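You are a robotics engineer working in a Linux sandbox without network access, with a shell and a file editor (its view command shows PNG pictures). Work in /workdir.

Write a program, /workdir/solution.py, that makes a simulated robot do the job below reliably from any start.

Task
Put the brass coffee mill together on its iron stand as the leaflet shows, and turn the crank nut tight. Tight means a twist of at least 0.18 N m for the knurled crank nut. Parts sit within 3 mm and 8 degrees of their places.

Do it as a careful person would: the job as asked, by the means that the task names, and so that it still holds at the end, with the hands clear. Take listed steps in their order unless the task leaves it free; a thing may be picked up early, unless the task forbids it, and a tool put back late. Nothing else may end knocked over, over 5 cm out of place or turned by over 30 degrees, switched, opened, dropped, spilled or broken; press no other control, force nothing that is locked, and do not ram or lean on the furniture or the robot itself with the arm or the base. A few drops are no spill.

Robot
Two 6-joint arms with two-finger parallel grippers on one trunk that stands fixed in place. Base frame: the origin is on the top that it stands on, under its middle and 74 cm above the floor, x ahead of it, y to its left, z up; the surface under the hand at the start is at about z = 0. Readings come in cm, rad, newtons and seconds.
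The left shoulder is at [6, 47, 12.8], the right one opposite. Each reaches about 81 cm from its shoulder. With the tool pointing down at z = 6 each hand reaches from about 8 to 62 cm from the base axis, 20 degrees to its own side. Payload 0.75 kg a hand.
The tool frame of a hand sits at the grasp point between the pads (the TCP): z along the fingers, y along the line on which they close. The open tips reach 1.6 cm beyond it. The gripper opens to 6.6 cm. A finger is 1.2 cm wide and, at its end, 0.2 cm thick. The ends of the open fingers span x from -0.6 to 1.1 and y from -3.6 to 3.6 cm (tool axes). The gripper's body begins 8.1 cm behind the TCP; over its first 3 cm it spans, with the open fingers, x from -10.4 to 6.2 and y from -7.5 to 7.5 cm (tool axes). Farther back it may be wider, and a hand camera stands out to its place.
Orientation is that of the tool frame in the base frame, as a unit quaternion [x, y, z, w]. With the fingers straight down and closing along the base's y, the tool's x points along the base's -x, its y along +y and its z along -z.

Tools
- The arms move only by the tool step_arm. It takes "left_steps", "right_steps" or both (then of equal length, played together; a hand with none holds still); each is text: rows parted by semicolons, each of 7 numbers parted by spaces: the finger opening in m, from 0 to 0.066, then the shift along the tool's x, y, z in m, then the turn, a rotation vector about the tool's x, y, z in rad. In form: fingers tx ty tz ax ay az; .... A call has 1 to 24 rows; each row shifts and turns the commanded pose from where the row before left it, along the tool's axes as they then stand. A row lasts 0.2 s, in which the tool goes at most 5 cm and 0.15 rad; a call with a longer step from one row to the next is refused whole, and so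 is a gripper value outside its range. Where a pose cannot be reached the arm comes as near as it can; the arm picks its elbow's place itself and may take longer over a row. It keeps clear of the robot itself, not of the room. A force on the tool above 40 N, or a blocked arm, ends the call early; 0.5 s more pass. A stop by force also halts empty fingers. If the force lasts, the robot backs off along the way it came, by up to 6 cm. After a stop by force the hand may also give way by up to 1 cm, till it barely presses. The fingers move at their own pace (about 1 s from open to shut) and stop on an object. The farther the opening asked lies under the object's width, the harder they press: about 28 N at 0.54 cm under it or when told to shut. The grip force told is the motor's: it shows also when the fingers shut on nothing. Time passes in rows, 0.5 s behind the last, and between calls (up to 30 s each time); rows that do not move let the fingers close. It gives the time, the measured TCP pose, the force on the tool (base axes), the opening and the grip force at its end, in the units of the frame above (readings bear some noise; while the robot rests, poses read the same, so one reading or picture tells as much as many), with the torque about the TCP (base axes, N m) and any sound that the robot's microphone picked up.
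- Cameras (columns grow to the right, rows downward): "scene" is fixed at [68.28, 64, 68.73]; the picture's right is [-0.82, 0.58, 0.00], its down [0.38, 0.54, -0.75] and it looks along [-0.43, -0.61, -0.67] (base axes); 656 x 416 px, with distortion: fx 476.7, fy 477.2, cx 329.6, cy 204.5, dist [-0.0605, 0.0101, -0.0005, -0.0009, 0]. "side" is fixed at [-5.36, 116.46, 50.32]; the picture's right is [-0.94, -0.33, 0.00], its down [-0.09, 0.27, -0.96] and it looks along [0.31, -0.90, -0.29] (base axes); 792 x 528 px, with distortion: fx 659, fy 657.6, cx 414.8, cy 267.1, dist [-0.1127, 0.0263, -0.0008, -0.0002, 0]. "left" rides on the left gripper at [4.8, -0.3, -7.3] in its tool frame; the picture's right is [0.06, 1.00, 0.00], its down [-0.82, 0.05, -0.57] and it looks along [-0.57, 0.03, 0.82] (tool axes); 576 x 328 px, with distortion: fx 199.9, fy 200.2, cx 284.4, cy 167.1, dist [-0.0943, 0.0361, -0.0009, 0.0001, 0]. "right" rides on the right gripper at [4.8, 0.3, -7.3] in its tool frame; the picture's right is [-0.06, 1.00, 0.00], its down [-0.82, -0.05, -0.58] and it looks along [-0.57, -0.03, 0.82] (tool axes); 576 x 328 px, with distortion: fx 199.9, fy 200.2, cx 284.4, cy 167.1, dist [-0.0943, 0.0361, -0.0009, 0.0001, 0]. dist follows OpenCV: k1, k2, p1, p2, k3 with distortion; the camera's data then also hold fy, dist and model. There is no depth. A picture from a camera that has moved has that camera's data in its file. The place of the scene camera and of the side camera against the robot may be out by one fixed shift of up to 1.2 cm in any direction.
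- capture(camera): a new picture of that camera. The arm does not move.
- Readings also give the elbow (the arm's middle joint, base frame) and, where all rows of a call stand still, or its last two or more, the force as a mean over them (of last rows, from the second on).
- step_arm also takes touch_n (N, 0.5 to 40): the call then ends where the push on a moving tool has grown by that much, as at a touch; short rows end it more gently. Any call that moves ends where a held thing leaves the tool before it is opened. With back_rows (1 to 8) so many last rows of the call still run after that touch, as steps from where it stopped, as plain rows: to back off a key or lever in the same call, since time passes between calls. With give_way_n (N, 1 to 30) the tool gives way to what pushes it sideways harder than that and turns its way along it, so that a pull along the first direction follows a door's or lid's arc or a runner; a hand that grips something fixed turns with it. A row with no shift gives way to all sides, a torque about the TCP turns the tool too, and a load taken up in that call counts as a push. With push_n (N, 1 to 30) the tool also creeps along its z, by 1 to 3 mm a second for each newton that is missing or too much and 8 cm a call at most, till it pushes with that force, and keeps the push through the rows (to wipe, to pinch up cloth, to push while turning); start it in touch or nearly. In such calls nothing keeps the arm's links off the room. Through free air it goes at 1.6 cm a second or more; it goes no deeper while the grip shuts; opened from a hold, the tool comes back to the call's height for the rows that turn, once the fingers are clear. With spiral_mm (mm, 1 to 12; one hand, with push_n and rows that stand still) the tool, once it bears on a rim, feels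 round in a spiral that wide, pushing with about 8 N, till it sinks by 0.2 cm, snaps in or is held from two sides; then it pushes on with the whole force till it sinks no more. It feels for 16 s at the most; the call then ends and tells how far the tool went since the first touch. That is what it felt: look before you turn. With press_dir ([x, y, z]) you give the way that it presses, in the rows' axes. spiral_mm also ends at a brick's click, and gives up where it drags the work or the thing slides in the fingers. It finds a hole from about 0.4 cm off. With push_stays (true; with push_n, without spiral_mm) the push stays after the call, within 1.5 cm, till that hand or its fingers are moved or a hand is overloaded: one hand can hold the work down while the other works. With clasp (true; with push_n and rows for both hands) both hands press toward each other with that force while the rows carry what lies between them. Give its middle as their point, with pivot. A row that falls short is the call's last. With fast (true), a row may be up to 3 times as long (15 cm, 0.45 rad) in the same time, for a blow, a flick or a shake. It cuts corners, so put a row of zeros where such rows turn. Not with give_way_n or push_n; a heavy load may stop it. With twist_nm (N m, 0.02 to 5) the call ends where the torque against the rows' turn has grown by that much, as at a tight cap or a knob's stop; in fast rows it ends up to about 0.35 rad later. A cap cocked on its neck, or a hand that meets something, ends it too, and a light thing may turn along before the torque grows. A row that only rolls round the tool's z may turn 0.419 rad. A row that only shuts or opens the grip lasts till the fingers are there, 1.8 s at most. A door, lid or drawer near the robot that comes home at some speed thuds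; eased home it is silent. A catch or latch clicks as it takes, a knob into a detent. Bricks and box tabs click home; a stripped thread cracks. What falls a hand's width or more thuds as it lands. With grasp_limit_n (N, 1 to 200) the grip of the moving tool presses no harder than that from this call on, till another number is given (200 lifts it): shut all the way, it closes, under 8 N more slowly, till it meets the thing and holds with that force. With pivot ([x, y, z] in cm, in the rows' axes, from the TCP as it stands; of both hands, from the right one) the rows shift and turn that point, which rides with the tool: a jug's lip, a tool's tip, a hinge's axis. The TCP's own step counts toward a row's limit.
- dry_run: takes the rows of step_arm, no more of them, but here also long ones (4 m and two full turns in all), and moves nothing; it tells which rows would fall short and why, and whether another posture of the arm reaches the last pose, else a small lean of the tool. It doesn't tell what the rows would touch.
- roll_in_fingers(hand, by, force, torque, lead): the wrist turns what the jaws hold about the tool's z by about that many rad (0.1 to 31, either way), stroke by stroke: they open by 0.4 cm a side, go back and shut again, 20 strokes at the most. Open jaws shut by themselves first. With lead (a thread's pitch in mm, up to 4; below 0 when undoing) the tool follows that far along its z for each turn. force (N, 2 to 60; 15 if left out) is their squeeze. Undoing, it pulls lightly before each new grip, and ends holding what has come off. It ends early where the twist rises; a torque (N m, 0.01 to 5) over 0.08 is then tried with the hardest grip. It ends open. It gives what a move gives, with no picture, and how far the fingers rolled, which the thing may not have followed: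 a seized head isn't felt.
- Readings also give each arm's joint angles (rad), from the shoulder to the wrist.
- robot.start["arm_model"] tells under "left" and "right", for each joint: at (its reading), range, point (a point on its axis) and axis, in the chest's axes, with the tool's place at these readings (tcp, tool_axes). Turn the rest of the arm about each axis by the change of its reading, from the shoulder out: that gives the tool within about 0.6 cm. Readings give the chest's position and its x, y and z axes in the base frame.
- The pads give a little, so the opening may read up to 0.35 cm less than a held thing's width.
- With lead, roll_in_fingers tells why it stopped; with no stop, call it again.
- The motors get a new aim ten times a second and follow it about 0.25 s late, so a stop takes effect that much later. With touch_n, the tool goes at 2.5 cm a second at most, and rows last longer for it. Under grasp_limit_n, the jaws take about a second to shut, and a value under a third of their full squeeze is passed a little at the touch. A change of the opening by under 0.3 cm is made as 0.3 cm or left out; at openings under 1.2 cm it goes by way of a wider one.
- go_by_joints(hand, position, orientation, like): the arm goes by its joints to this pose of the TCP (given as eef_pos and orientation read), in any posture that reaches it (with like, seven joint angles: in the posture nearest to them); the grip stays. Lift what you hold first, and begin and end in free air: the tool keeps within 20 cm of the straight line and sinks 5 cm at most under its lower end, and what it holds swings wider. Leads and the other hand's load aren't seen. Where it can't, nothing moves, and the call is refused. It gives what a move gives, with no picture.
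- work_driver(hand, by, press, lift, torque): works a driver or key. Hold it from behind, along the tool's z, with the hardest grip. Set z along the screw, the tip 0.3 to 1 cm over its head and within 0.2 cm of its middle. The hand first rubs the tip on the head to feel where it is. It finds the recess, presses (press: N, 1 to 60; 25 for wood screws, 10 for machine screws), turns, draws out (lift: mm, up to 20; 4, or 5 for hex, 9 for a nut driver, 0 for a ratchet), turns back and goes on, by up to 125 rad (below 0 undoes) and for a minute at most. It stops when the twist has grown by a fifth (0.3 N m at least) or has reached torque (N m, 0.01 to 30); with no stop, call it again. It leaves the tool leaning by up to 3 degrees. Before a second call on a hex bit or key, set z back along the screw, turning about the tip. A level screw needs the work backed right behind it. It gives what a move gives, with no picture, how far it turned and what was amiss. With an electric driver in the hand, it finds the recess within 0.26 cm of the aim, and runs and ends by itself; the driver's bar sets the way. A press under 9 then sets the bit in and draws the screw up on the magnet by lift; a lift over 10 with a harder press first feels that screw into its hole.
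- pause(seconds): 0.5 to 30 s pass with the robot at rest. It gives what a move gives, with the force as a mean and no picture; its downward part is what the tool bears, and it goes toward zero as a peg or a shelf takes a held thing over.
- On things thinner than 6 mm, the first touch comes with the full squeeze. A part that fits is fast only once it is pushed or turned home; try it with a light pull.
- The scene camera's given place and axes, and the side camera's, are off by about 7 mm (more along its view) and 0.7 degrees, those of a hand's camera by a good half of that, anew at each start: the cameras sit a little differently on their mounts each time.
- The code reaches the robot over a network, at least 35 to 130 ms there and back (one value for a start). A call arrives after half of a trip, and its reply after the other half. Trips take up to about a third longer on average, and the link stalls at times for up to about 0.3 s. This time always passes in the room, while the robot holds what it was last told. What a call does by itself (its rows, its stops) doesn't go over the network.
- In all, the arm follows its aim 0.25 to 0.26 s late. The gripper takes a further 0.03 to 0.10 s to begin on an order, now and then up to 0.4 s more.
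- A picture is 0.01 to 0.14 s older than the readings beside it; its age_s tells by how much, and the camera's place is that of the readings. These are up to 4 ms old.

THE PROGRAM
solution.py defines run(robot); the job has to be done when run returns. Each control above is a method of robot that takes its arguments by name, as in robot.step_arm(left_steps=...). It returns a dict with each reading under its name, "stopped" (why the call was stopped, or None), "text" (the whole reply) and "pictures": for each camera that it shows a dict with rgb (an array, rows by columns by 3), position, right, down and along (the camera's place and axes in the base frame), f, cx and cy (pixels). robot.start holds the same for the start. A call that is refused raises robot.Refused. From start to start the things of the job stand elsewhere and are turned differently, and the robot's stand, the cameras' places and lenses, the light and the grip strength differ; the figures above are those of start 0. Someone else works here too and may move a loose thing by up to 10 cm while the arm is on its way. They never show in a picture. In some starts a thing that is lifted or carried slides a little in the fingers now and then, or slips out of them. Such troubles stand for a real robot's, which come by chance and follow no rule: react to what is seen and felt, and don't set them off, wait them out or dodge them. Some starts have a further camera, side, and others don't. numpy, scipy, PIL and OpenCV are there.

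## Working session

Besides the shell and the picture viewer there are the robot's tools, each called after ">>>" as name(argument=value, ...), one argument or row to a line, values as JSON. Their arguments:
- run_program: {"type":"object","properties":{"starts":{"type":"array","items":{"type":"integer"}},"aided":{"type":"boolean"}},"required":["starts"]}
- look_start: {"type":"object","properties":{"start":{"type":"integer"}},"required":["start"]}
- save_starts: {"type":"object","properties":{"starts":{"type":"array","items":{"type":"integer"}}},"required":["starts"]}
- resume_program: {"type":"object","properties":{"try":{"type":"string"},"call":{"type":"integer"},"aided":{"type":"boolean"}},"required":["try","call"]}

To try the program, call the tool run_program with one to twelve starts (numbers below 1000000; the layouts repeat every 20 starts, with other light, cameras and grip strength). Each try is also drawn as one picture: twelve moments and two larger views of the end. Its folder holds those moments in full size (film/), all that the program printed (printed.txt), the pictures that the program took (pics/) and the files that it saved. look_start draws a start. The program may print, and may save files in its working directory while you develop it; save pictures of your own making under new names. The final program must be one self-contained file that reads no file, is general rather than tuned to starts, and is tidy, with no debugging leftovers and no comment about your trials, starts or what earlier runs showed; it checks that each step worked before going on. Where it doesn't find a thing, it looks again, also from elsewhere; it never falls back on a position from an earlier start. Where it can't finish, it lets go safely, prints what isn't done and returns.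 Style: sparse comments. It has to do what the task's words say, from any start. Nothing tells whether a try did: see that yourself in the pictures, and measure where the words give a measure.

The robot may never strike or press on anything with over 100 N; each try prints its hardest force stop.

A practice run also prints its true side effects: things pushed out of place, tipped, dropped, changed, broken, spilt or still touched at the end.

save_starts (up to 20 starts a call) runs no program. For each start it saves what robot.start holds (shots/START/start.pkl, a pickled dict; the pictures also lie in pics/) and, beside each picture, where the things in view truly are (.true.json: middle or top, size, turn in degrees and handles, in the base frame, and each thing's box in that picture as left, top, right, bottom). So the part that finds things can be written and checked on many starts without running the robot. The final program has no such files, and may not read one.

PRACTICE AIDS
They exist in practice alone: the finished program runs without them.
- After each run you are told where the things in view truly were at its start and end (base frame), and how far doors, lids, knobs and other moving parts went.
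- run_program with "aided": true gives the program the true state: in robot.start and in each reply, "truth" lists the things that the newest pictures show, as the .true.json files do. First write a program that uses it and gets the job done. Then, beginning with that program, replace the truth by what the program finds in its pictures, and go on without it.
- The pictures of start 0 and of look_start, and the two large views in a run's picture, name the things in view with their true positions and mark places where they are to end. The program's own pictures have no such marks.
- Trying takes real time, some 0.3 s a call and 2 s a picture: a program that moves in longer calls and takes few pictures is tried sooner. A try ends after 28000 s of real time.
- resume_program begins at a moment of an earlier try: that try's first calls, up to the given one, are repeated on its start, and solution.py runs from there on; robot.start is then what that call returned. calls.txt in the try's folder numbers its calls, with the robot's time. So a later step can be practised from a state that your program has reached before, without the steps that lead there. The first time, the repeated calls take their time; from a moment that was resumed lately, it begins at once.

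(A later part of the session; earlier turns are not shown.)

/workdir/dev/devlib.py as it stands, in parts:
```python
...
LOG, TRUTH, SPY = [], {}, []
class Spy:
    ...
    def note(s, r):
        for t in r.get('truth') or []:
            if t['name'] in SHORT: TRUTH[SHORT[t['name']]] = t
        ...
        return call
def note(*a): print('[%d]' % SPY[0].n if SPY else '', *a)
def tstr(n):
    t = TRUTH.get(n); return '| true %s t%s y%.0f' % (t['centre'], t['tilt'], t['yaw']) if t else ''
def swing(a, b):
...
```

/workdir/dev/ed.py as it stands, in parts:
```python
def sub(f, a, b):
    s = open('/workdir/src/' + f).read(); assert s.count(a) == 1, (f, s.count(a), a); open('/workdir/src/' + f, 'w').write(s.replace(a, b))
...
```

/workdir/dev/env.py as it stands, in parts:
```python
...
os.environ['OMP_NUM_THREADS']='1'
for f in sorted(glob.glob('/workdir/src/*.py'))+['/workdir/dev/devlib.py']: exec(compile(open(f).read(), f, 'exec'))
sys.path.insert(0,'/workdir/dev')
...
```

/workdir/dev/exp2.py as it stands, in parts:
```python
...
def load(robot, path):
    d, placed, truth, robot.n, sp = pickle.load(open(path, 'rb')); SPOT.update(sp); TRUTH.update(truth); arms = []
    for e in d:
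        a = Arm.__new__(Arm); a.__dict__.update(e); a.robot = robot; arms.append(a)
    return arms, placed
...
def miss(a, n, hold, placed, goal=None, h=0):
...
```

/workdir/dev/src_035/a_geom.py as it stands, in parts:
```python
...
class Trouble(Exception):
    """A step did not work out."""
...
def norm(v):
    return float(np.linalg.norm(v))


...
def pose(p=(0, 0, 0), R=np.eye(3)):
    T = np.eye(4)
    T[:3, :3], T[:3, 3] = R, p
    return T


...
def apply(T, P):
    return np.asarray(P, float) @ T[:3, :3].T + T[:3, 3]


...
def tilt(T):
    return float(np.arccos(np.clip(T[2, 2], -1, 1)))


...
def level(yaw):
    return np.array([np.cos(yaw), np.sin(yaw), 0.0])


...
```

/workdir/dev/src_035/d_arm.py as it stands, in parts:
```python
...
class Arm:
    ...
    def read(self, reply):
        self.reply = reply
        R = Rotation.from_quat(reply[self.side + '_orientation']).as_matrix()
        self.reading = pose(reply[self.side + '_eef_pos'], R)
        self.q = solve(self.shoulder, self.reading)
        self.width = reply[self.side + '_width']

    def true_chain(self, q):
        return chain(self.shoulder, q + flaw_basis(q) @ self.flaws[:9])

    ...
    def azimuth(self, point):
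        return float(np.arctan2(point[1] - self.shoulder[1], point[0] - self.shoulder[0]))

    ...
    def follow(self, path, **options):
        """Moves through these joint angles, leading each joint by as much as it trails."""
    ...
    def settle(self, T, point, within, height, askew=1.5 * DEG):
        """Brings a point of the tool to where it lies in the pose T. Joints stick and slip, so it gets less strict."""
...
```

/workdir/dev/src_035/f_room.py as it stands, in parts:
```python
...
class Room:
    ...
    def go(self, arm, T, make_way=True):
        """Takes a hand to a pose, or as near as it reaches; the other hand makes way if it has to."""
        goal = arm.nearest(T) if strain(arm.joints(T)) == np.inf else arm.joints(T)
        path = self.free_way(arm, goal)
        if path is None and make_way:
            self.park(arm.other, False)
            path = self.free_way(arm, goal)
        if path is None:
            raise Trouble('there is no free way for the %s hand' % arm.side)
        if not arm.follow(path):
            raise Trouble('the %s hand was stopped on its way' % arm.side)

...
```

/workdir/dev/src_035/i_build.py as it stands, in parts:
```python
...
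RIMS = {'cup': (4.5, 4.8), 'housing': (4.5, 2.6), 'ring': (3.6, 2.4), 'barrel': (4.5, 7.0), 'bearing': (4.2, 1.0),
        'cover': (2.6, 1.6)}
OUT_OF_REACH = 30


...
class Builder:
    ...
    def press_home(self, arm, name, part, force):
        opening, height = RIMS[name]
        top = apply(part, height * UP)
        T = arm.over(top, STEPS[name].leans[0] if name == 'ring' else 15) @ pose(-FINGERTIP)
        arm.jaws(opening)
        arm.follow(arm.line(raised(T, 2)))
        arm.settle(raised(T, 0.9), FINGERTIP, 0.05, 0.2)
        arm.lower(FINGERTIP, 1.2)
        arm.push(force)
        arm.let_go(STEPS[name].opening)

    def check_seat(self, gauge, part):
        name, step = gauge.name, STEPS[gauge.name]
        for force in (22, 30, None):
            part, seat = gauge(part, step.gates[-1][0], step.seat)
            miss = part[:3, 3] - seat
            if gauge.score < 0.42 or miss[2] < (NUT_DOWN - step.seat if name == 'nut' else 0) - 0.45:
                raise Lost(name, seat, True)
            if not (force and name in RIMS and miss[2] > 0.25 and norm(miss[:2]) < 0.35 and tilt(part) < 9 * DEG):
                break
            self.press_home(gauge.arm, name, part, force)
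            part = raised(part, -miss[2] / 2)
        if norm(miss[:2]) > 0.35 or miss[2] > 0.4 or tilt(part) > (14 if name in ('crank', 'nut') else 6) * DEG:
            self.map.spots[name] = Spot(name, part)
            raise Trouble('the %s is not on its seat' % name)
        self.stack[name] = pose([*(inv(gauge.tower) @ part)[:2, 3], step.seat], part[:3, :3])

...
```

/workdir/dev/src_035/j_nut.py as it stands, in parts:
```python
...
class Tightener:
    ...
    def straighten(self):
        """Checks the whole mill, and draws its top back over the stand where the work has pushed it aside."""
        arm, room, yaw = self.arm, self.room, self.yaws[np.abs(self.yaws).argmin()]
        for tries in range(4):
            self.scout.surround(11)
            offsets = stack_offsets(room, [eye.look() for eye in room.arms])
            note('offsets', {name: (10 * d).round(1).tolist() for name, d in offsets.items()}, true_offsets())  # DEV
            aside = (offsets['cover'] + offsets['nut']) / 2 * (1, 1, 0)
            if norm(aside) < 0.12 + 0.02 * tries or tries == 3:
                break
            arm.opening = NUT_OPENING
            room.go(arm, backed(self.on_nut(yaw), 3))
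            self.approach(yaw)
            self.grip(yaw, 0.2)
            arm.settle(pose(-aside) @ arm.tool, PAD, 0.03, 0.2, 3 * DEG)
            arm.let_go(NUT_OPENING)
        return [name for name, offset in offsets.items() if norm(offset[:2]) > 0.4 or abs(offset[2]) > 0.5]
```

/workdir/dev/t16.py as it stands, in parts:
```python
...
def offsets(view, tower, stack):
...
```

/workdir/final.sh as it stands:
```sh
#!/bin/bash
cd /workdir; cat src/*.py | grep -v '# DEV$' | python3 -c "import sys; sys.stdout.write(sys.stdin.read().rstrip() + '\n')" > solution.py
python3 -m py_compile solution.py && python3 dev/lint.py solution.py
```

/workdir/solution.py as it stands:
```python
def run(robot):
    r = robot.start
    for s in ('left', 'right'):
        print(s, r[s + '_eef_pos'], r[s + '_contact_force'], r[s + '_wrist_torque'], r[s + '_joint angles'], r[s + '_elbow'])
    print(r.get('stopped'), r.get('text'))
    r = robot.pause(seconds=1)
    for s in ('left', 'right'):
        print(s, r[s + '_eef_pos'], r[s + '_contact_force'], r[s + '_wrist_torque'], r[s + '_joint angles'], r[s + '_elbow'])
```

>>> resume_program(
  try="runs/035_start107",
  call=1042,
  aided=true,
)

```text
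start 107: the program ran to its end; ended at 1045 s after 1 calls; force stops 0; side effects: none; picture: runs/037_start107/film.png
truly, at the start (base frame, cm): iron mill stand middle [34.0, -8.0, 3.0], turned -90.0 degrees; brass grounds cup middle [34.5, 21.9, 3.6], turned -81.0 degrees; brass burr housing middle [29.0, 15.0, 2.5], turned -90.0 degrees; steel burr spindle middle [44.0, -21.0, 8.4], turned -90.0 degrees; steel ring burr middle [24.2, -13.3, 2.4], turned -9.0 degrees; engraved hopper barrel middle [42.4, 12.1, 4.7], turned 176.0 degrees; spoked spindle bearing middle [44.1, 20.3, 2.6], turned -73.0 degrees; domed mill cover middle [32.8, -24.2, 2.1], turned -83.0 degrees; brass mill crank middle [43.7, -11.4, 2.9], turned 89.0 degrees; knurled crank nut middle [38.5, 1.2, 2.1], turned -104.0 degrees; white prep board middle [37.0, -8.0, 1.3], turned -90.0 degrees; coffee mill leaflet middle [63.3, -8.4, 13.3], turned -90.0 degrees; oblong dish middle [36.0, -51.0, 1.0], turned -90.0 degrees; olive soap middle [44.0, -51.0, 1.4], turned -90.0 degrees
truly, at the end (base frame, cm): iron mill stand middle [34.0, -8.0, 3.0], turned -90.0 degrees; brass grounds cup middle [34.1, -8.1, 5.0], turned -96.0 degrees; brass burr housing middle [34.1, -8.1, 7.9], turned -108.0 degrees; engraved hopper barrel middle [34.1, -8.1, 12.7], turned -169.0 degrees; spoked spindle bearing middle [34.1, -8.2, 17.0], turned -172.0 degrees; domed mill cover middle [34.1, -8.1, 17.6], turned -101.0 degrees; brass mill crank middle [30.6, -7.2, 20.2], turned 164.0 degrees; knurled crank nut middle [34.0, -8.2, 20.5], turned -121.0 degrees; oblong dish middle [36.0, -51.0, 1.0], turned -90.0 degrees; olive soap middle [44.0, -51.0, 1.4], turned -90.0 degrees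; white prep board middle [37.0, -8.0, 1.3], turned -90.0 degrees
left [19.25, 34.72, 26.09] [2.4, -3.1, 2.9] [0.03, -0.06, 0.08] [0.637, -0.621, 0.0, 2.016, 0.099, 1.695, 0.033] [-4.21, 54.5, 40.7]
right [20.3, -37.19, 26.08] [-0.7, 0.5, -3.1] [-0.04, -0.09, -0.12] [0.604, -0.602, 0.0, 2.0, -0.002, 1.751, -0.045] [-4.01, -53.88, 40.92]
None t: 1043.4
left_eef_pos: [19.25, 34.72, 26.09]
left_orientation: [0.303, 0.951, -0.056, 0.009]
left_contact_force: [2.4, -3.1, 2.9]
left_wrist_torque: [0.03, -0.06, 0.08]
left_width: 6.6
left_grip_force: 0.1
left_joint angles: [0.637, -0.621, 0.0, 2.016, 0.099, 1.695, 0.033]
left_elbow: [-4.21, 54.5, 40.7]
right_eef_pos: [20.3, -37.19, 26.08]
right_orientation: [-0.318, 0.948, -0.002, -0.003]
right_contact_force: [-0.7, 0.5, -3.1]
right_wrist_torque: [-0.04, -0.09, -0.12]
right_width: 6.6
right_grip_force: 0.0
right_joint angles: [0.604, -0.602, 0.0, 2.0, -0.002, 1.751, -0.045]
right_elbow: [-4.01, -53.88, 40.92]
right joints allow a turn about the tool's z of: [2.967, -2.967]
chest position: [0.02, 0.0, 12.82]
chest axes: [[1.0, 0.0, 0.0], [0.0, 1.0, 0.0], [0.0, 0.0, 1.0]]
left [19.24, 34.73, 26.08] [1.9, -2.4, 2.9] [0.02, -0.09, 0.09] [0.637, -0.621, 0.0, 2.016, 0.101, 1.695, 0.033] [-4.21, 54.5, 40.7]
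right [20.23, -37.2, 26.14] [-0.9, 1.2, -2.3] [0.0, -0.06, -0.08] [0.602, -0.602, 0.0, 1.998, 0.0, 1.754, -0.045] [-4.01, -53.88, 40.92]
```

```bash
cd /workdir && cat > /tmp/e2.py <<'EOF'
exec(open('dev/ed.py').read())
sub('i_build.py', '''        opening, height = RIMS[name]
        top = apply(part, height * UP)
''', '''        """Presses a part down with the fingertips, which start a little short since they slide out under load."""
        opening, height = RIMS[name]
        top = apply(part, height * UP) - 0.014 * force * level(arm.azimuth(part[:3, 3]))
''')
sub('i_build.py', '''        for force in (22, 30, None):
''', '''        for force, gap_left, slant in PRESSES:
''')
sub('i_build.py', '''            if not (force and name in RIMS and miss[2] > 0.25 and norm(miss[:2]) < 0.35 and tilt(part) < 9 * DEG):
''', '''            if not (name in RIMS and miss[2] > gap_left and norm(miss[:2]) < 0.35 and tilt(part) < slant * DEG):
''')
sub('i_build.py', '''OUT_OF_REACH = 30
''', '''# The force of each press in turn, the gap that calls for it, and the tilt up to which it is made.
PRESSES = ((22, 0.25, 9), (30, 0.06, 15), (30, 0.12, 15), (30, 0.2, 15), (30, 0.25, 15), (0, np.inf, 0))
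OUT_OF_REACH = 30
''')
sub('j_nut.py', '''            aside = (offsets['cover'] + offsets['nut']) / 2 * (1, 1, 0)
''', '''            aside = np.mean([offsets[name] for name in ('barrel', 'bearing', 'cover', 'nut')], 0) * (1, 1, 0)
''')
sub('j_nut.py', '''            arm.settle(pose(-aside) @ arm.tool, PAD, 0.03, 0.2, 3 * DEG)
''', '''            arm.settle(pose(-1.7 * aside) @ arm.tool, PAD, 0.03, 0.2, 3 * DEG)  # it springs back by a part of the way
''')
sub('f_room.py', '''        if not arm.follow(path):
            raise Trouble('the %s hand was stopped''', '''        if not arm.follow(path) and (arm.reply['stopped'] or norm((arm.tool - arm.true_chain(goal)[0])[:3, 3]) > 2):
            raise Trouble('the %s hand was stopped''')
s = open('dev/devlib.py').read()
s = s.replace("def note(*a): print('[%d]' % SPY[0].n if SPY else '', *a)", "def note(*a):\n    if SPY: print('[%d]' % SPY[0].n, *a, file=open('notes.txt', 'a'))\n    else: print(*a)")
open('dev/devlib.py', 'w').write(s)
EOF
python3 /tmp/e2.py && ./final.sh && grep -n "def press_home" -A 32 solution.py && ./mk.sh dev/devlib.py
```

```text
undefined []
2077 lines
1758:    def press_home(self, arm, name, part, force):
1759-        """Presses a part down with the fingertips, which start a little short since they slide out under load."""
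1760-        opening, height = RIMS[name]
1761-        top = apply(part, height * UP) - 0.014 * force * level(arm.azimuth(part[:3, 3]))
1762-        T = arm.over(top, STEPS[name].leans[0] if name == 'ring' else 15) @ pose(-FINGERTIP)
1763-        arm.jaws(opening)
1764-        arm.follow(arm.line(raised(T, 2)))
1765-        arm.settle(raised(T, 0.9), FINGERTIP, 0.05, 0.2)
1766-        arm.lower(FINGERTIP, 1.2)
1767-        arm.push(force)
1768-        arm.let_go(STEPS[name].opening)
1769-
1770-    def check_seat(self, gauge, part):
1771-        name, step = gauge.name, STEPS[gauge.name]
1772-        for force, gap_left, slant in PRESSES:
1773-            part, seat = gauge(part, step.gates[-1][0], step.seat)
1774-            miss = part[:3, 3] - seat
1775-            if gauge.score < 0.42 or miss[2] < (NUT_DOWN - step.seat if name == 'nut' else 0) - 0.45:
1776-                raise Lost(name, seat, True)
1777-            if not (name in RIMS and miss[2] > gap_left and norm(miss[:2]) < 0.35 and tilt(part) < slant * DEG):
1778-                break
1779-            self.press_home(gauge.arm, name, part, force)
1780-            part = raised(part, -miss[2] / 2)
1781-        if norm(miss[:2]) > 0.35 or miss[2] > 0.4 or tilt(part) > (14 if name in ('crank', 'nut') else 6) * DEG:
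1782-            self.map.spots[name] = Spot(name, part)
1783-            raise Trouble('the %s is not on its seat' % name)
1784-        self.stack[name] = pose([*(inv(gauge.tower) @ part)[:2, 3], step.seat], part[:3, :3])
1785-
1786-    def is_on(self, name):
1787-        """Whether a part that was lost sight of at the tower sits in its place after all."""
1788-        room, step = self.room, STEPS[name]
1789-        if name in self.map.spots or norm((self.scout.lost.get(name, np.zeros(3)) - room.stand[:3, 3])[:2]) > 3:
1790-            return False
```

```bash
cd /workdir && cat > /tmp/e3.py <<'EOF'
exec(open('dev/ed.py').read())
sub('i_build.py', '''        if norm(miss[:2]) > 0.35 or miss[2] > 0.4 or tilt(part) > (14 if name in ('crank', 'nut') else 6) * DEG:
''', '''        lenient = name in ('crank', 'nut') or name in RIMS and miss[2] < 0.1
        if norm(miss[:2]) > 0.35 or miss[2] > 0.4 or tilt(part) > (14 if lenient else 6) * DEG:
''')
EOF
python3 /tmp/e3.py && ./final.sh && ./mk.sh dev/devlib.py
```

```text
undefined []
2078 lines
```

>>> run_program(
  starts=[104,107,2,9,38,100,103,31],
  aided=true,
)

```text
start 104: the program ran to its end; ended at 876 s after 783 calls; force stops 0; side effects: none; picture: runs/038_start104/film.png
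truly, at the start (base frame, cm): iron mill stand middle [21.1, 1.2, 3.0], turned -136.0 degrees; brass grounds cup middle [22.7, 16.2, 3.6], turned 74.0 degrees; brass burr housing middle [19.0, 25.0, 2.5], turned -90.0 degrees; steel burr spindle middle [34.0, -11.0, 8.4], turned -90.0 degrees; steel ring burr middle [19.0, -11.0, 2.4], turned -90.0 degrees; engraved hopper barrel middle [36.0, 11.2, 4.7], turned -15.0 degrees; spoked spindle bearing middle [33.7, 34.3, 1.7], turned -91.0 degrees; domed mill cover middle [41.4, -25.2, 2.1], turned 116.0 degrees; brass mill crank middle [37.0, -2.3, 2.9], turned 29.0 degrees; knurled crank nut middle [28.6, -13.0, 2.1], turned 61.0 degrees; white prep board middle [27.0, 2.0, 1.3], turned -90.0 degrees; coffee mill leaflet middle [52.8, 2.0, 13.3], turned -90.0 degrees
truly, at the end (base frame, cm): iron mill stand middle [21.1, 1.2, 3.0], turned -136.0 degrees; brass grounds cup middle [21.1, 1.3, 5.0], turned 63.0 degrees; brass burr housing middle [21.2, 1.2, 7.9], turned -86.0 degrees; steel burr spindle middle [21.3, 1.1, 13.6], turned 36.0 degrees; steel ring burr middle [21.2, 1.3, 9.4], turned -120.0 degrees; engraved hopper barrel middle [21.2, 1.2, 12.7], turned -39.0 degrees; spoked spindle bearing middle [21.2, 1.2, 17.0], turned -140.0 degrees; domed mill cover middle [21.3, 1.2, 17.4], turned 133.0 degrees; brass mill crank middle [18.9, -1.6, 20.2], turned -131.0 degrees; knurled crank nut middle [21.2, 1.1, 20.5], turned 38.0 degrees; oblong dish middle [26.0, -41.0, 1.0], turned -90.0 degrees; olive soap middle [34.0, -41.0, 1.4], turned -90.0 degrees; checked napkin middle [52.3, -40.9, 2.9], its own corners [[54.6, -41.9, 0.1], [50.4, -53.5, 0.1], [56.9, -43.1, 0.8], [51.5, -27.6, 0.1]], 17%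 lying open; white prep board middle [27.0, 2.0, 1.3], turned -90.0 degrees
Setback: the housing is not where it was
The mill is put together and its nut is tight.
END calls 783 pics 179 cpu 100 sta[21.1, 1.2, 3.0] cov[21.3, 1.2, 17.4] nut[21.2, 1.1, 20.5]

start 107: the program ran to its end; ended at 843 s after 777 calls; force stops 0; side effects: none; picture: runs/038_start107/film.png
truly, at the start (base frame, cm): iron mill stand middle [34.0, -8.0, 3.0], turned -90.0 degrees; brass grounds cup middle [34.5, 21.9, 3.6], turned -81.0 degrees; brass burr housing middle [29.0, 15.0, 2.5], turned -90.0 degrees; steel burr spindle middle [44.0, -21.0, 8.4], turned -90.0 degrees; steel ring burr middle [24.2, -13.3, 2.4], turned -9.0 degrees; engraved hopper barrel middle [42.4, 12.1, 4.7], turned 176.0 degrees; spoked spindle bearing middle [44.1, 20.3, 2.6], turned -73.0 degrees; domed mill cover middle [32.8, -24.2, 2.1], turned -83.0 degrees; brass mill crank middle [43.7, -11.4, 2.9], turned 89.0 degrees; knurled crank nut middle [38.5, 1.2, 2.1], turned -104.0 degrees; white prep board middle [37.0, -8.0, 1.3], turned -90.0 degrees; coffee mill leaflet middle [63.3, -8.4, 13.3], turned -90.0 degrees; oblong dish middle [36.0, -51.0, 1.0], turned -90.0 degrees; olive soap middle [44.0, -51.0, 1.4], turned -90.0 degrees
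truly, at the end (base frame, cm): iron mill stand middle [34.0, -8.0, 3.0], turned -90.0 degrees; brass grounds cup middle [34.0, -8.1, 5.0], turned -113.0 degrees; brass burr housing middle [34.1, -8.2, 7.9], turned -116.0 degrees; steel burr spindle middle [34.1, -8.1, 13.6], turned 63.0 degrees; steel ring burr middle [34.1, -8.1, 9.4], turned -55.0 degrees; engraved hopper barrel middle [34.1, -8.1, 12.7], turned -179.0 degrees; spoked spindle bearing middle [34.1, -8.2, 17.0], turned -138.0 degrees; domed mill cover middle [34.1, -8.2, 17.5], turned -74.0 degrees; brass mill crank middle [30.6, -7.2, 20.2], turned 165.0 degrees; knurled crank nut middle [34.0, -8.2, 20.5], turned -147.0 degrees; oblong dish middle [36.0, -51.0, 1.0], turned -90.0 degrees; olive soap middle [44.0, -51.0, 1.4], turned -90.0 degrees; white prep board middle [37.0, -8.0, 1.3], turned -90.0 degrees
Setback: the cup is not where it was
The mill is put together and its nut is tight.
END calls 777 pics 180 cpu 91 sta[34.0, -8.0, 3.0] cov[34.1, -8.2, 17.5] nut[34.0, -8.2, 20.5]

start 2: the program ran to its end; ended at 921 s after 938 calls; force stops 0; side effects: none; picture: runs/038_start2/film.png
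truly, at the start (base frame, cm): iron mill stand middle [34.0, -8.0, 3.0], turned -90.0 degrees; brass grounds cup middle [34.1, 7.4, 3.6], turned -51.0 degrees; brass burr housing middle [29.0, 15.0, 2.5], turned -90.0 degrees; steel burr spindle middle [44.0, -21.0, 8.4], turned -90.0 degrees; steel ring burr middle [21.1, -1.4, 2.1], turned 142.0 degrees; engraved hopper barrel middle [46.7, 0.5, 4.7], turned -47.0 degrees; spoked spindle bearing middle [40.6, 23.2, 2.2], turned 6.0 degrees; domed mill cover middle [29.0, -31.0, 2.1], turned -90.0 degrees; brass mill crank middle [42.2, -28.4, 2.9], turned 65.0 degrees; knurled crank nut middle [47.3, -6.0, 2.1], turned -174.0 degrees; white prep board middle [37.0, -8.0, 1.3], turned -90.0 degrees; coffee mill leaflet middle [62.8, -8.0, 13.3], turned -90.0 degrees
truly, at the end (base frame, cm): iron mill stand middle [34.0, -8.0, 3.0], turned -90.0 degrees; brass grounds cup middle [34.0, -8.1, 5.0], turned -55.0 degrees; brass burr housing middle [34.1, -8.1, 7.9], turned -93.0 degrees; steel burr spindle middle [34.1, -8.1, 13.6], turned -35.0 degrees; steel ring burr middle [34.1, -8.1, 9.4], turned 66.0 degrees; engraved hopper barrel middle [34.1, -8.1, 12.7], turned -42.0 degrees; spoked spindle bearing middle [34.1, -8.2, 17.0], turned -118.0 degrees; domed mill cover middle [34.1, -8.2, 17.5], turned -78.0 degrees; brass mill crank middle [30.8, -6.7, 20.2], turned 157.0 degrees; knurled crank nut middle [34.1, -8.1, 20.5], turned 59.0 degrees; oblong dish middle [36.0, -51.0, 1.0], turned -90.0 degrees; olive soap middle [44.0, -51.0, 1.4], turned -90.0 degrees; white prep board middle [37.0, -8.0, 1.3], turned -90.0 degrees
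The mill is put together and its nut is tight.
END calls 938 pics 199 cpu 84 sta[34.0, -8.0, 3.0] cov[34.1, -8.2, 17.5] nut[34.1, -8.1, 20.5]

start 9: the program ran to its end; ended at 1031 s after 1034 calls; force stops 0; side effects: none; picture: runs/038_start9/film.png
truly, at the start (base frame, cm): iron mill stand middle [34.0, -3.0, 3.0], turned -90.0 degrees; brass grounds cup middle [26.5, 11.8, 3.6], turned -73.0 degrees; brass burr housing middle [29.0, 20.0, 2.5], turned -90.0 degrees; steel burr spindle middle [44.0, -16.0, 8.4], turned -90.0 degrees; steel ring burr middle [23.1, -2.4, 2.4], turned 36.0 degrees; engraved hopper barrel middle [41.2, 12.4, 4.7], turned -172.0 degrees; spoked spindle bearing middle [41.5, 29.9, 1.4], turned -55.0 degrees; domed mill cover middle [31.4, -22.2, 2.1], turned -128.0 degrees; brass mill crank middle [45.4, -23.3, 2.9], turned 2.0 degrees; knurled crank nut middle [42.9, 2.7, 2.1], turned 156.0 degrees; white prep board middle [37.0, -3.0, 1.3], turned -90.0 degrees; coffee mill leaflet middle [63.2, -3.9, 13.3], turned -90.0 degrees
truly, at the end (base frame, cm): iron mill stand middle [34.0, -3.0, 3.0], turned -90.0 degrees; brass grounds cup middle [34.0, -3.1, 5.0], turned -88.0 degrees; brass burr housing middle [34.1, -3.1, 7.9], turned -127.0 degrees; steel burr spindle middle [34.1, -3.1, 13.6], turned 63.0 degrees; steel ring burr middle [34.1, -3.1, 9.4], turned 14.0 degrees; engraved hopper barrel middle [34.1, -3.0, 12.7], turned 145.0 degrees; spoked spindle bearing middle [34.1, -3.1, 17.0], turned -132.0 degrees; domed mill cover middle [34.1, -3.1, 17.5], turned -113.0 degrees; brass mill crank middle [30.7, -2.0, 20.2], turned 163.0 degrees; knurled crank nut middle [34.1, -3.1,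 20.5], turned 169.0 degrees; oblong dish middle [36.0, -46.0, 1.0], turned -90.0 degrees; olive soap middle [44.0, -46.0, 1.4], turned -90.0 degrees
The mill is put together and its nut is tight.
END calls 1034 pics 210 cpu 82 sta[34.0, -3.0, 3.0] cov[34.1, -3.1, 17.5] nut[34.1, -3.1, 20.5]

start 38: the program ran to its end; ended at 964 s after 929 calls; force stops 0; side effects: none; picture: runs/038_start38/film.png
truly, at the start (base frame, cm): iron mill stand middle [29.0, -3.0, 3.0], turned -90.0 degrees; brass grounds cup middle [15.7, 7.9, 3.2], turned -59.0 degrees; brass burr housing middle [24.0, 20.0, 2.5], turned -90.0 degrees; steel burr spindle middle [39.0, -16.0, 8.4], turned -90.0 degrees; steel ring burr middle [17.2, -8.1, 2.4], turned 26.0 degrees; engraved hopper barrel middle [33.8, 11.1, 4.7], turned 169.0 degrees; spoked spindle bearing middle [40.9, 25.2, 2.6], turned 78.0 degrees; domed mill cover middle [28.8, -25.1, 2.1], turned 78.0 degrees; brass mill crank middle [38.3, -23.5, 2.9], turned 137.0 degrees; knurled crank nut middle [41.2, -0.9, 2.1], turned 115.0 degrees; white prep board middle [32.0, -3.0, 1.3], turned -90.0 degrees; coffee mill leaflet middle [57.8, -3.0, 13.3], turned -90.0 degrees
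truly, at the end (base frame, cm): iron mill stand middle [29.0, -3.0, 3.0], turned -90.0 degrees; brass grounds cup middle [29.0, -3.1, 5.0], turned -1.0 degrees; brass burr housing middle [29.0, -3.1, 7.9], turned -115.0 degrees; steel burr spindle middle [28.9, -3.1, 13.7], turned -108.0 degrees; steel ring burr middle [29.0, -3.1, 9.4], turned 27.0 degrees; engraved hopper barrel middle [29.0, -3.0, 12.7], turned 177.0 degrees; spoked spindle bearing middle [28.9, -3.1, 17.0], turned 44.0 degrees; domed mill cover middle [28.9, -3.1, 17.5], turned 79.0 degrees; brass mill crank middle [25.3, -2.7, 20.2], turned 174.0 degrees; knurled crank nut middle [28.8, -3.1, 20.5], turned -131.0 degrees; oblong dish middle [31.0, -46.0, 1.0], turned -90.0 degrees; olive soap middle [39.0, -46.0, 1.4], turned -90.0 degrees; white prep board middle [32.0, -3.0, 1.3], turned -90.0 degrees; checked napkin middle [57.3, -45.9, 2.9], its own corners [[59.7, -46.9, 0.1], [55.4, -58.5, 0.1], [61.9, -48.1, 0.8], [56.5, -32.6, 0.1]], 17% lying open
Setback: the crank is not where it was
Setback: the crank is not where it was
The mill is put together and its nut is tight.
END calls 929 pics 187 cpu 101 sta[29.0, -3.0, 3.0] cov[28.9, -3.1, 17.5] nut[28.8, -3.1, 20.5]

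start 100: the program ran to its end; ended at 1068 s after 1081 calls; force stops 0; side effects: none; picture: runs/038_start100/film.png
truly, at the start (base frame, cm): iron mill stand middle [33.1, -0.6, 3.0], turned -84.0 degrees; brass grounds cup middle [35.4, 33.6, 3.1], turned -32.0 degrees; brass burr housing middle [29.0, 25.0, 2.5], turned -90.0 degrees; steel burr spindle middle [44.0, -11.0, 8.4], turned -90.0 degrees; steel ring burr middle [28.9, 10.0, 2.4], turned -45.0 degrees; engraved hopper barrel middle [45.2, -4.1, 4.7], turned -91.0 degrees; spoked spindle bearing middle [51.2, 29.8, 2.6], turned -41.0 degrees; domed mill cover middle [47.8, -26.8, 2.1], turned 29.0 degrees; brass mill crank middle [39.6, -19.8, 2.9], turned 76.0 degrees; knurled crank nut middle [44.1, 10.7, 2.1], turned -113.0 degrees; white prep board middle [37.0, 2.0, 1.3], turned -90.0 degrees; coffee mill leaflet middle [62.8, 2.0, 13.3], turned -90.0 degrees; oblong dish middle [36.0, -41.0, 1.0], turned -90.0 degrees; olive soap middle [44.0, -41.0, 1.4], turned -90.0 degrees
truly, at the end (base frame, cm): iron mill stand middle [33.1, -0.6, 3.0], turned -84.0 degrees; brass grounds cup middle [33.1, -0.7, 5.0], turned -128.0 degrees; brass burr housing middle [33.1, -0.7, 7.9], turned -116.0 degrees; steel burr spindle middle [33.1, -0.7, 13.6], turned 45.0 degrees; steel ring burr middle [33.1, -0.7, 9.4], turned -17.0 degrees; engraved hopper barrel middle [33.2, -0.6, 12.7], turned -81.0 degrees; spoked spindle bearing middle [33.1, -0.6, 17.0], turned -90.0 degrees; domed mill cover middle [33.1, -0.7, 17.5], turned 53.0 degrees; brass mill crank middle [30.1, 1.4, 20.2], turned 146.0 degrees; knurled crank nut middle [33.1, -0.6, 20.5], turned 141.0 degrees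; oblong dish middle [36.0, -41.0, 1.0], turned -90.0 degrees; olive soap middle [44.0, -41.0, 1.4], turned -90.0 degrees
The mill is put together and its nut is tight.
END calls 1081 pics 217 cpu 87 sta[33.1, -0.6, 3.0] cov[33.1, -0.7, 17.5] nut[33.1, -0.6, 20.5]

start 103: the program ran to its end; ended at 971 s after 858 calls; force stops 0; side effects: none; picture: runs/038_start103/film.png
truly, at the start (base frame, cm): iron mill stand middle [29.0, -3.0, 3.0], turned -90.0 degrees; brass grounds cup middle [21.7, 12.3, 3.6], turned -41.0 degrees; brass burr housing middle [24.0, 20.0, 2.5], turned -90.0 degrees; steel burr spindle middle [39.0, -16.0, 8.4], turned -90.0 degrees; steel ring burr middle [18.7, -8.8, 2.4], turned -43.0 degrees; engraved hopper barrel middle [42.4, -3.8, 4.7], turned -88.0 degrees; spoked spindle bearing middle [37.4, 20.6, 2.6], turned -54.0 degrees; domed mill cover middle [24.0, -26.0, 2.1], turned -90.0 degrees; brass mill crank middle [38.6, -24.5, 2.9], turned 0.0 degrees; knurled crank nut middle [34.1, -11.7, 2.1], turned -105.0 degrees; white prep board middle [32.0, -3.0, 1.3], turned -90.0 degrees; coffee mill leaflet middle [58.3, -4.5, 13.3], turned -90.0 degrees; oblong dish middle [31.0, -46.0, 1.0], turned -90.0 degrees; olive soap middle [39.0, -46.0, 1.4], turned -90.0 degrees; checked napkin middle [57.3, -45.9, 2.9], its own corners [[59.6, -46.9, 0.1], [55.4, -58.5, 0.1], [61.9, -48.1, 0.8], [56.5, -32.6, 0.1]], 17% lying open
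truly, at the end (base frame, cm): iron mill stand middle [29.0, -3.0, 3.0], turned -90.0 degrees; brass grounds cup middle [29.1, -3.0, 5.0], turned -47.0 degrees; brass burr housing middle [29.2, -3.1, 7.9], turned -101.0 degrees; steel burr spindle middle [29.2, -3.0, 13.6], turned 67.0 degrees; steel ring burr middle [29.3, -3.0, 9.4], turned -47.0 degrees; engraved hopper barrel middle [29.2, -3.0, 12.7], turned -83.0 degrees; spoked spindle bearing middle [29.1, -3.1, 17.0], turned -78.0 degrees; domed mill cover middle [29.2, -3.0, 17.4], turned -66.0 degrees; brass mill crank middle [25.6, -2.4, 20.2], turned 169.0 degrees; knurled crank nut middle [29.1, -3.1, 20.5], turned 140.0 degrees; oblong dish middle [31.0, -46.0, 1.0], turned -90.0 degrees; olive soap middle [39.0, -46.0, 1.4], turned -90.0 degrees; white prep board middle [32.0, -3.0, 1.3], turned -90.0 degrees
Setback: the cup has fallen
Setback: the nut is not where it was
The mill is put together and its nut is tight.
END calls 858 pics 195 cpu 118 sta[29.0, -3.0, 3.0] cov[29.2, -3.0, 17.4] nut[29.1, -3.1, 20.5]

start 31: the program ran to its end; ended at 826 s after 763 calls; force stops 0; side effects: none; picture: runs/038_start31/film.png
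truly, at the start (base frame, cm): iron mill stand middle [17.3, 2.3, 3.0], turned 12.0 degrees; brass grounds cup middle [14.0, 15.0, 3.6], turned -90.0 degrees; brass burr housing middle [14.0, 25.0, 2.5], turned -90.0 degrees; steel burr spindle middle [29.0, -11.0, 8.4], turned -90.0 degrees; steel ring burr middle [5.5, 10.2, 1.9], turned -29.0 degrees; engraved hopper barrel middle [21.7, 17.0, 4.7], turned 36.0 degrees; spoked spindle bearing middle [24.2, 33.0, 2.2], turned -16.0 degrees; domed mill cover middle [37.8, -24.5, 1.8], turned -64.0 degrees; brass mill crank middle [20.1, -10.0, 2.9], turned 3.0 degrees; knurled crank nut middle [31.6, 7.7, 2.1], turned 16.0 degrees; checked napkin middle [47.3, -40.9, 2.9], its own corners [[49.7, -41.9, 0.1], [45.4, -53.5, 0.1], [51.9, -43.1, 0.8], [46.5, -27.6, 0.1]], 17% lying open; olive soap middle [29.0, -41.0, 1.4], turned -90.0 degrees; oblong dish middle [21.0, -41.0, 1.0], turned -90.0 degrees; coffee mill leaflet middle [47.8, 2.0, 13.3], turned -90.0 degrees; white prep board middle [22.0, 2.0, 1.3], turned -90.0 degrees
truly, at the end (base frame, cm): iron mill stand middle [17.3, 2.3, 3.0], turned 12.0 degrees; brass grounds cup middle [17.4, 2.3, 5.0], turned -63.0 degrees; brass burr housing middle [17.4, 2.3, 7.9], turned -102.0 degrees; steel burr spindle middle [17.4, 2.3, 13.6], turned 46.0 degrees; steel ring burr middle [17.5, 2.3, 9.4], turned 46.0 degrees; engraved hopper barrel middle [17.5, 2.3, 12.7], turned 2.0 degrees; spoked spindle bearing middle [17.5, 2.3, 17.0], turned -172.0 degrees; domed mill cover middle [17.5, 2.3, 17.4], turned -25.0 degrees; brass mill crank middle [15.5, -0.7, 20.2], turned -123.0 degrees; knurled crank nut middle [17.4, 2.3, 20.5], turned -67.0 degrees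; oblong dish middle [21.0, -41.0, 1.0], turned -90.0 degrees; olive soap middle [29.0, -41.0, 1.4], turned -90.0 degrees; checked napkin middle [47.3, -40.9, 2.9], its own corners [[49.7, -41.9, 0.1], [45.4, -53.5, 0.1], [51.9, -43.1, 0.8], [46.5, -27.6, 0.1]], 17% lying open; white prep board middle [22.0, 2.0, 1.3], turned -90.0 degrees
The mill is put together and its nut is tight.
END calls 763 pics 181 cpu 99 sta[17.3, 2.3, 3.0] cov[17.5, 2.3, 17.4] nut[17.4, 2.3, 20.5]
```

```bash
cd /workdir; for r in runs/038_*; do echo $r; awk '/CHECKPOINT/{c=$3} /\] push/{if(!p){print "  ", c, last; print "      ", $0}; p=1; after=1; next} {p=0} /gauge/{if(after){print "      ->", $0; after=0}; last=$0}' $r/notes.txt | sed 's/\[\[.*//' | cut -c1-130; grep "offsets" $r/notes.txt | sed 's/{.*}//' | cut -c1-100; done
```

```text
runs/038_start100
[1052] offsets  | cup -1,-1 hou -1,-1 bar -2,-1 bea -2,-1 cov -2,-1 nut -2,0
[1079] offsets  | cup 0,-1 hou 0,-1 bar 1,0 bea 0,0 cov 0,-1 nut 0,0
runs/038_start103
   cover [478] gauge cover bearing [ 0.01 -0.05  0.97] t1.2 true [0.01 0.09 0.95] t1/0 
       [490] push [ 0.02  0.29 -0.89] [-0.6, 0.2, 22.7]
      -> [496] gauge cover bearing [0.02 0.02 0.11] t2.2 true [0.02 0.09 0.05] t2/0 
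   cover [496] gauge cover bearing [0.02 0.02 0.11] t2.2 true [0.02 0.09 0.05] t2/0 
       [506] push [0.28 0.64 0.08] [0.0, 1.0, 33.2]
      -> [511] gauge cover bearing [0.01 0.02 0.05] t0.9 true [ 0.   -0.01 -0.05] t0/0 
[856] offsets  | cup 1,0 hou 2,-1 bar 2,0 bea 1,-1 cov 2,0 nut 1,-1
runs/038_start104
[781] offsets  | cup 0,1 hou 1,0 bar 1,0 bea 1,0 cov 2,0 nut 1,-1
runs/038_start107
[775] offsets  | cup 0,-1 hou 1,-2 bar 1,-1 bea 1,-2 cov 1,-2 nut 0,-2
runs/038_start2
[936] offsets  | cup 0,-1 hou 1,-1 bar 1,-1 bea 1,-2 cov 1,-2 nut 1,-1
runs/038_start31
[741] offsets  | cup 1,0 hou 2,0 bar 2,0 bea 2,0 cov 3,0 nut 2,-1
[761] offsets  | cup 1,0 hou 1,0 bar 2,0 bea 2,0 cov 2,0 nut 1,0
runs/038_start38
[904] offsets  | cup 0,-1 hou 0,-2 bar -1,-1 bea -1,-1 cov -2,-2 nut -2,-1
[927] offsets  | cup 0,-1 hou 0,-1 bar 0,0 bea -1,-1 cov -1,-1 nut -2,-1
runs/038_start9
[1014] offsets  | cup 0,-1 hou 1,-1 bar 0,-1 bea 0,-2 cov 1,-2 nut 0,-2
[1032] offsets  | cup 0,-1 hou 1,-1 bar 1,0 bea 1,-1 cov 1,-1 nut 1,-1
```

```bash
cd /workdir && for r in 038_start38 038_start103 038_start104 038_start107; do echo $r; grep -B4 -A3 "setback" runs/$r/notes.txt | cut -c1-170; done; grep -h "TEXT\|STOPPED" runs/038_*/notes.txt | sed 's/^\[[0-9]*\]//; s/[0-9.-]\+/N/g' | cut -c1-120 | sort | uniq -c | sort -rn | head
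```

```text
038_start38
[492] square 45 [17 16 17 17 19 21 24 27 30 31 31 29 26 23 21 20 19 18] | true [29.0, -2.8, 13.6] t0 y-42
[492] grip crank right lean 15/16 cost 1.4 [ 0.68  0.3   1.9  -0.34  0.87  1.59]
[495] sight crank [-1.39 -0.31  0.37] tilt 2 score 0.77 like 0.00
[497] sight crank [0.03 0.   0.01] tilt 2 score 0.02 like 0.00
[497] setback
[499] CHECKPOINT crank t 474 cpu 79
[501] map crank 0.80 e5.6
[501] grip crank right lean 15/16 cost 1.4 [ 0.68  0.3   1.9  -0.34  0.87  1.61]
[503] sight crank [ 0.01 -0.26  0.04] tilt 2 score 0.02 like 0.00
[503] setback
[505] CHECKPOINT crank t 485 cpu 81
[507] map crank MISSING
[509] map crank 0.45 e0.7
038_start103
[27] sight cup [-0.16 -0.04  0.44] tilt 0 score 0.62 like 0.22
[29] sight cup [-0.02 -0.07  0.08] tilt 0 score 0.62 like 0.22
[31] grasp miss [-0.08  0.01 -0.12]
[33]   STOPPED stopped in row 4 (right hand): the held thing left the tool
[33] setback
[35] CHECKPOINT cup t 70 cpu 63
[37] map cup 0.28 e1.2
[39] map cup 0.50 t178 e1.3
--
[562] CHECKPOINT nut t 573 cpu 106
[562] grip nut right lean 10/10 cost 1.7 [ 0.82  0.51  1.52  0.19  1.21 -2.11]
[566] sight nut [-0.35  0.17 -0.46] tilt 0 score 0.60 like 0.20
[568] sight nut [ 0.11  0.16 -0.01] tilt 0 score 0.02 like 0.00
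[568] setback
[570] CHECKPOINT nut t 586 cpu 107
[572] map nut MISSING
[574] map nut 0.52 e1.5
038_start104
[70] CHECKPOINT housing t 99 cpu 66
[70] grip housing left lean 20/20 cost 0.6 [-0.84 -0.25  2.58 -0.39  0.62  1.03]
[72] sight housing [-0.01 -0.15  0.13] tilt 0 score 0.65 like 0.25
[74] sight housing [-0.02 -0.05  0.  ] tilt 1 score 0.04 like 0.00
[74] setback
[74] CHECKPOINT housing t 104 cpu 66
[76] map housing 0.38 e0.4
[78] map housing 0.56 e0.2
038_start107
[26] CHECKPOINT cup t 59 cpu 56
[26] grip cup left lean 20/21 cost 0.1 [-0.66  0.01  2.21 -0.24  0.54  0.35]
[29] sight cup [ 0.05 -0.63 -0.02] tilt 1 score 0.74 like 0.34
[31] sight cup [-0.11  0.32  0.25] tilt 4 score 0.15 like 0.00
[31] setback
[31] CHECKPOINT cup t 70 cpu 57
[33] map cup 0.50 e0.9
[35] map cup 0.70 e0.8
      8    STOPPED stopped in row N (right hand): the torque grew by the amount asked
      2    STOPPED stopped in row N (left hand): the torque grew by the amount asked
      1    STOPPED stopped in row N (right hand): the held thing left the tool
```

```bash
cd /workdir && ./final.sh && cp solution.py dev/final_039.py && mkdir -p dev/src_039 && cp src/*.py dev/src_039/ && grep -nE "DEV|truth|pickle|open\(|note\(|overlay|dev_fit" solution.py; md5sum solution.py
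```

```text
undefined []
2078 lines
a1f698082775b4164d1b3d79e6ce2eb2  solution.py
```

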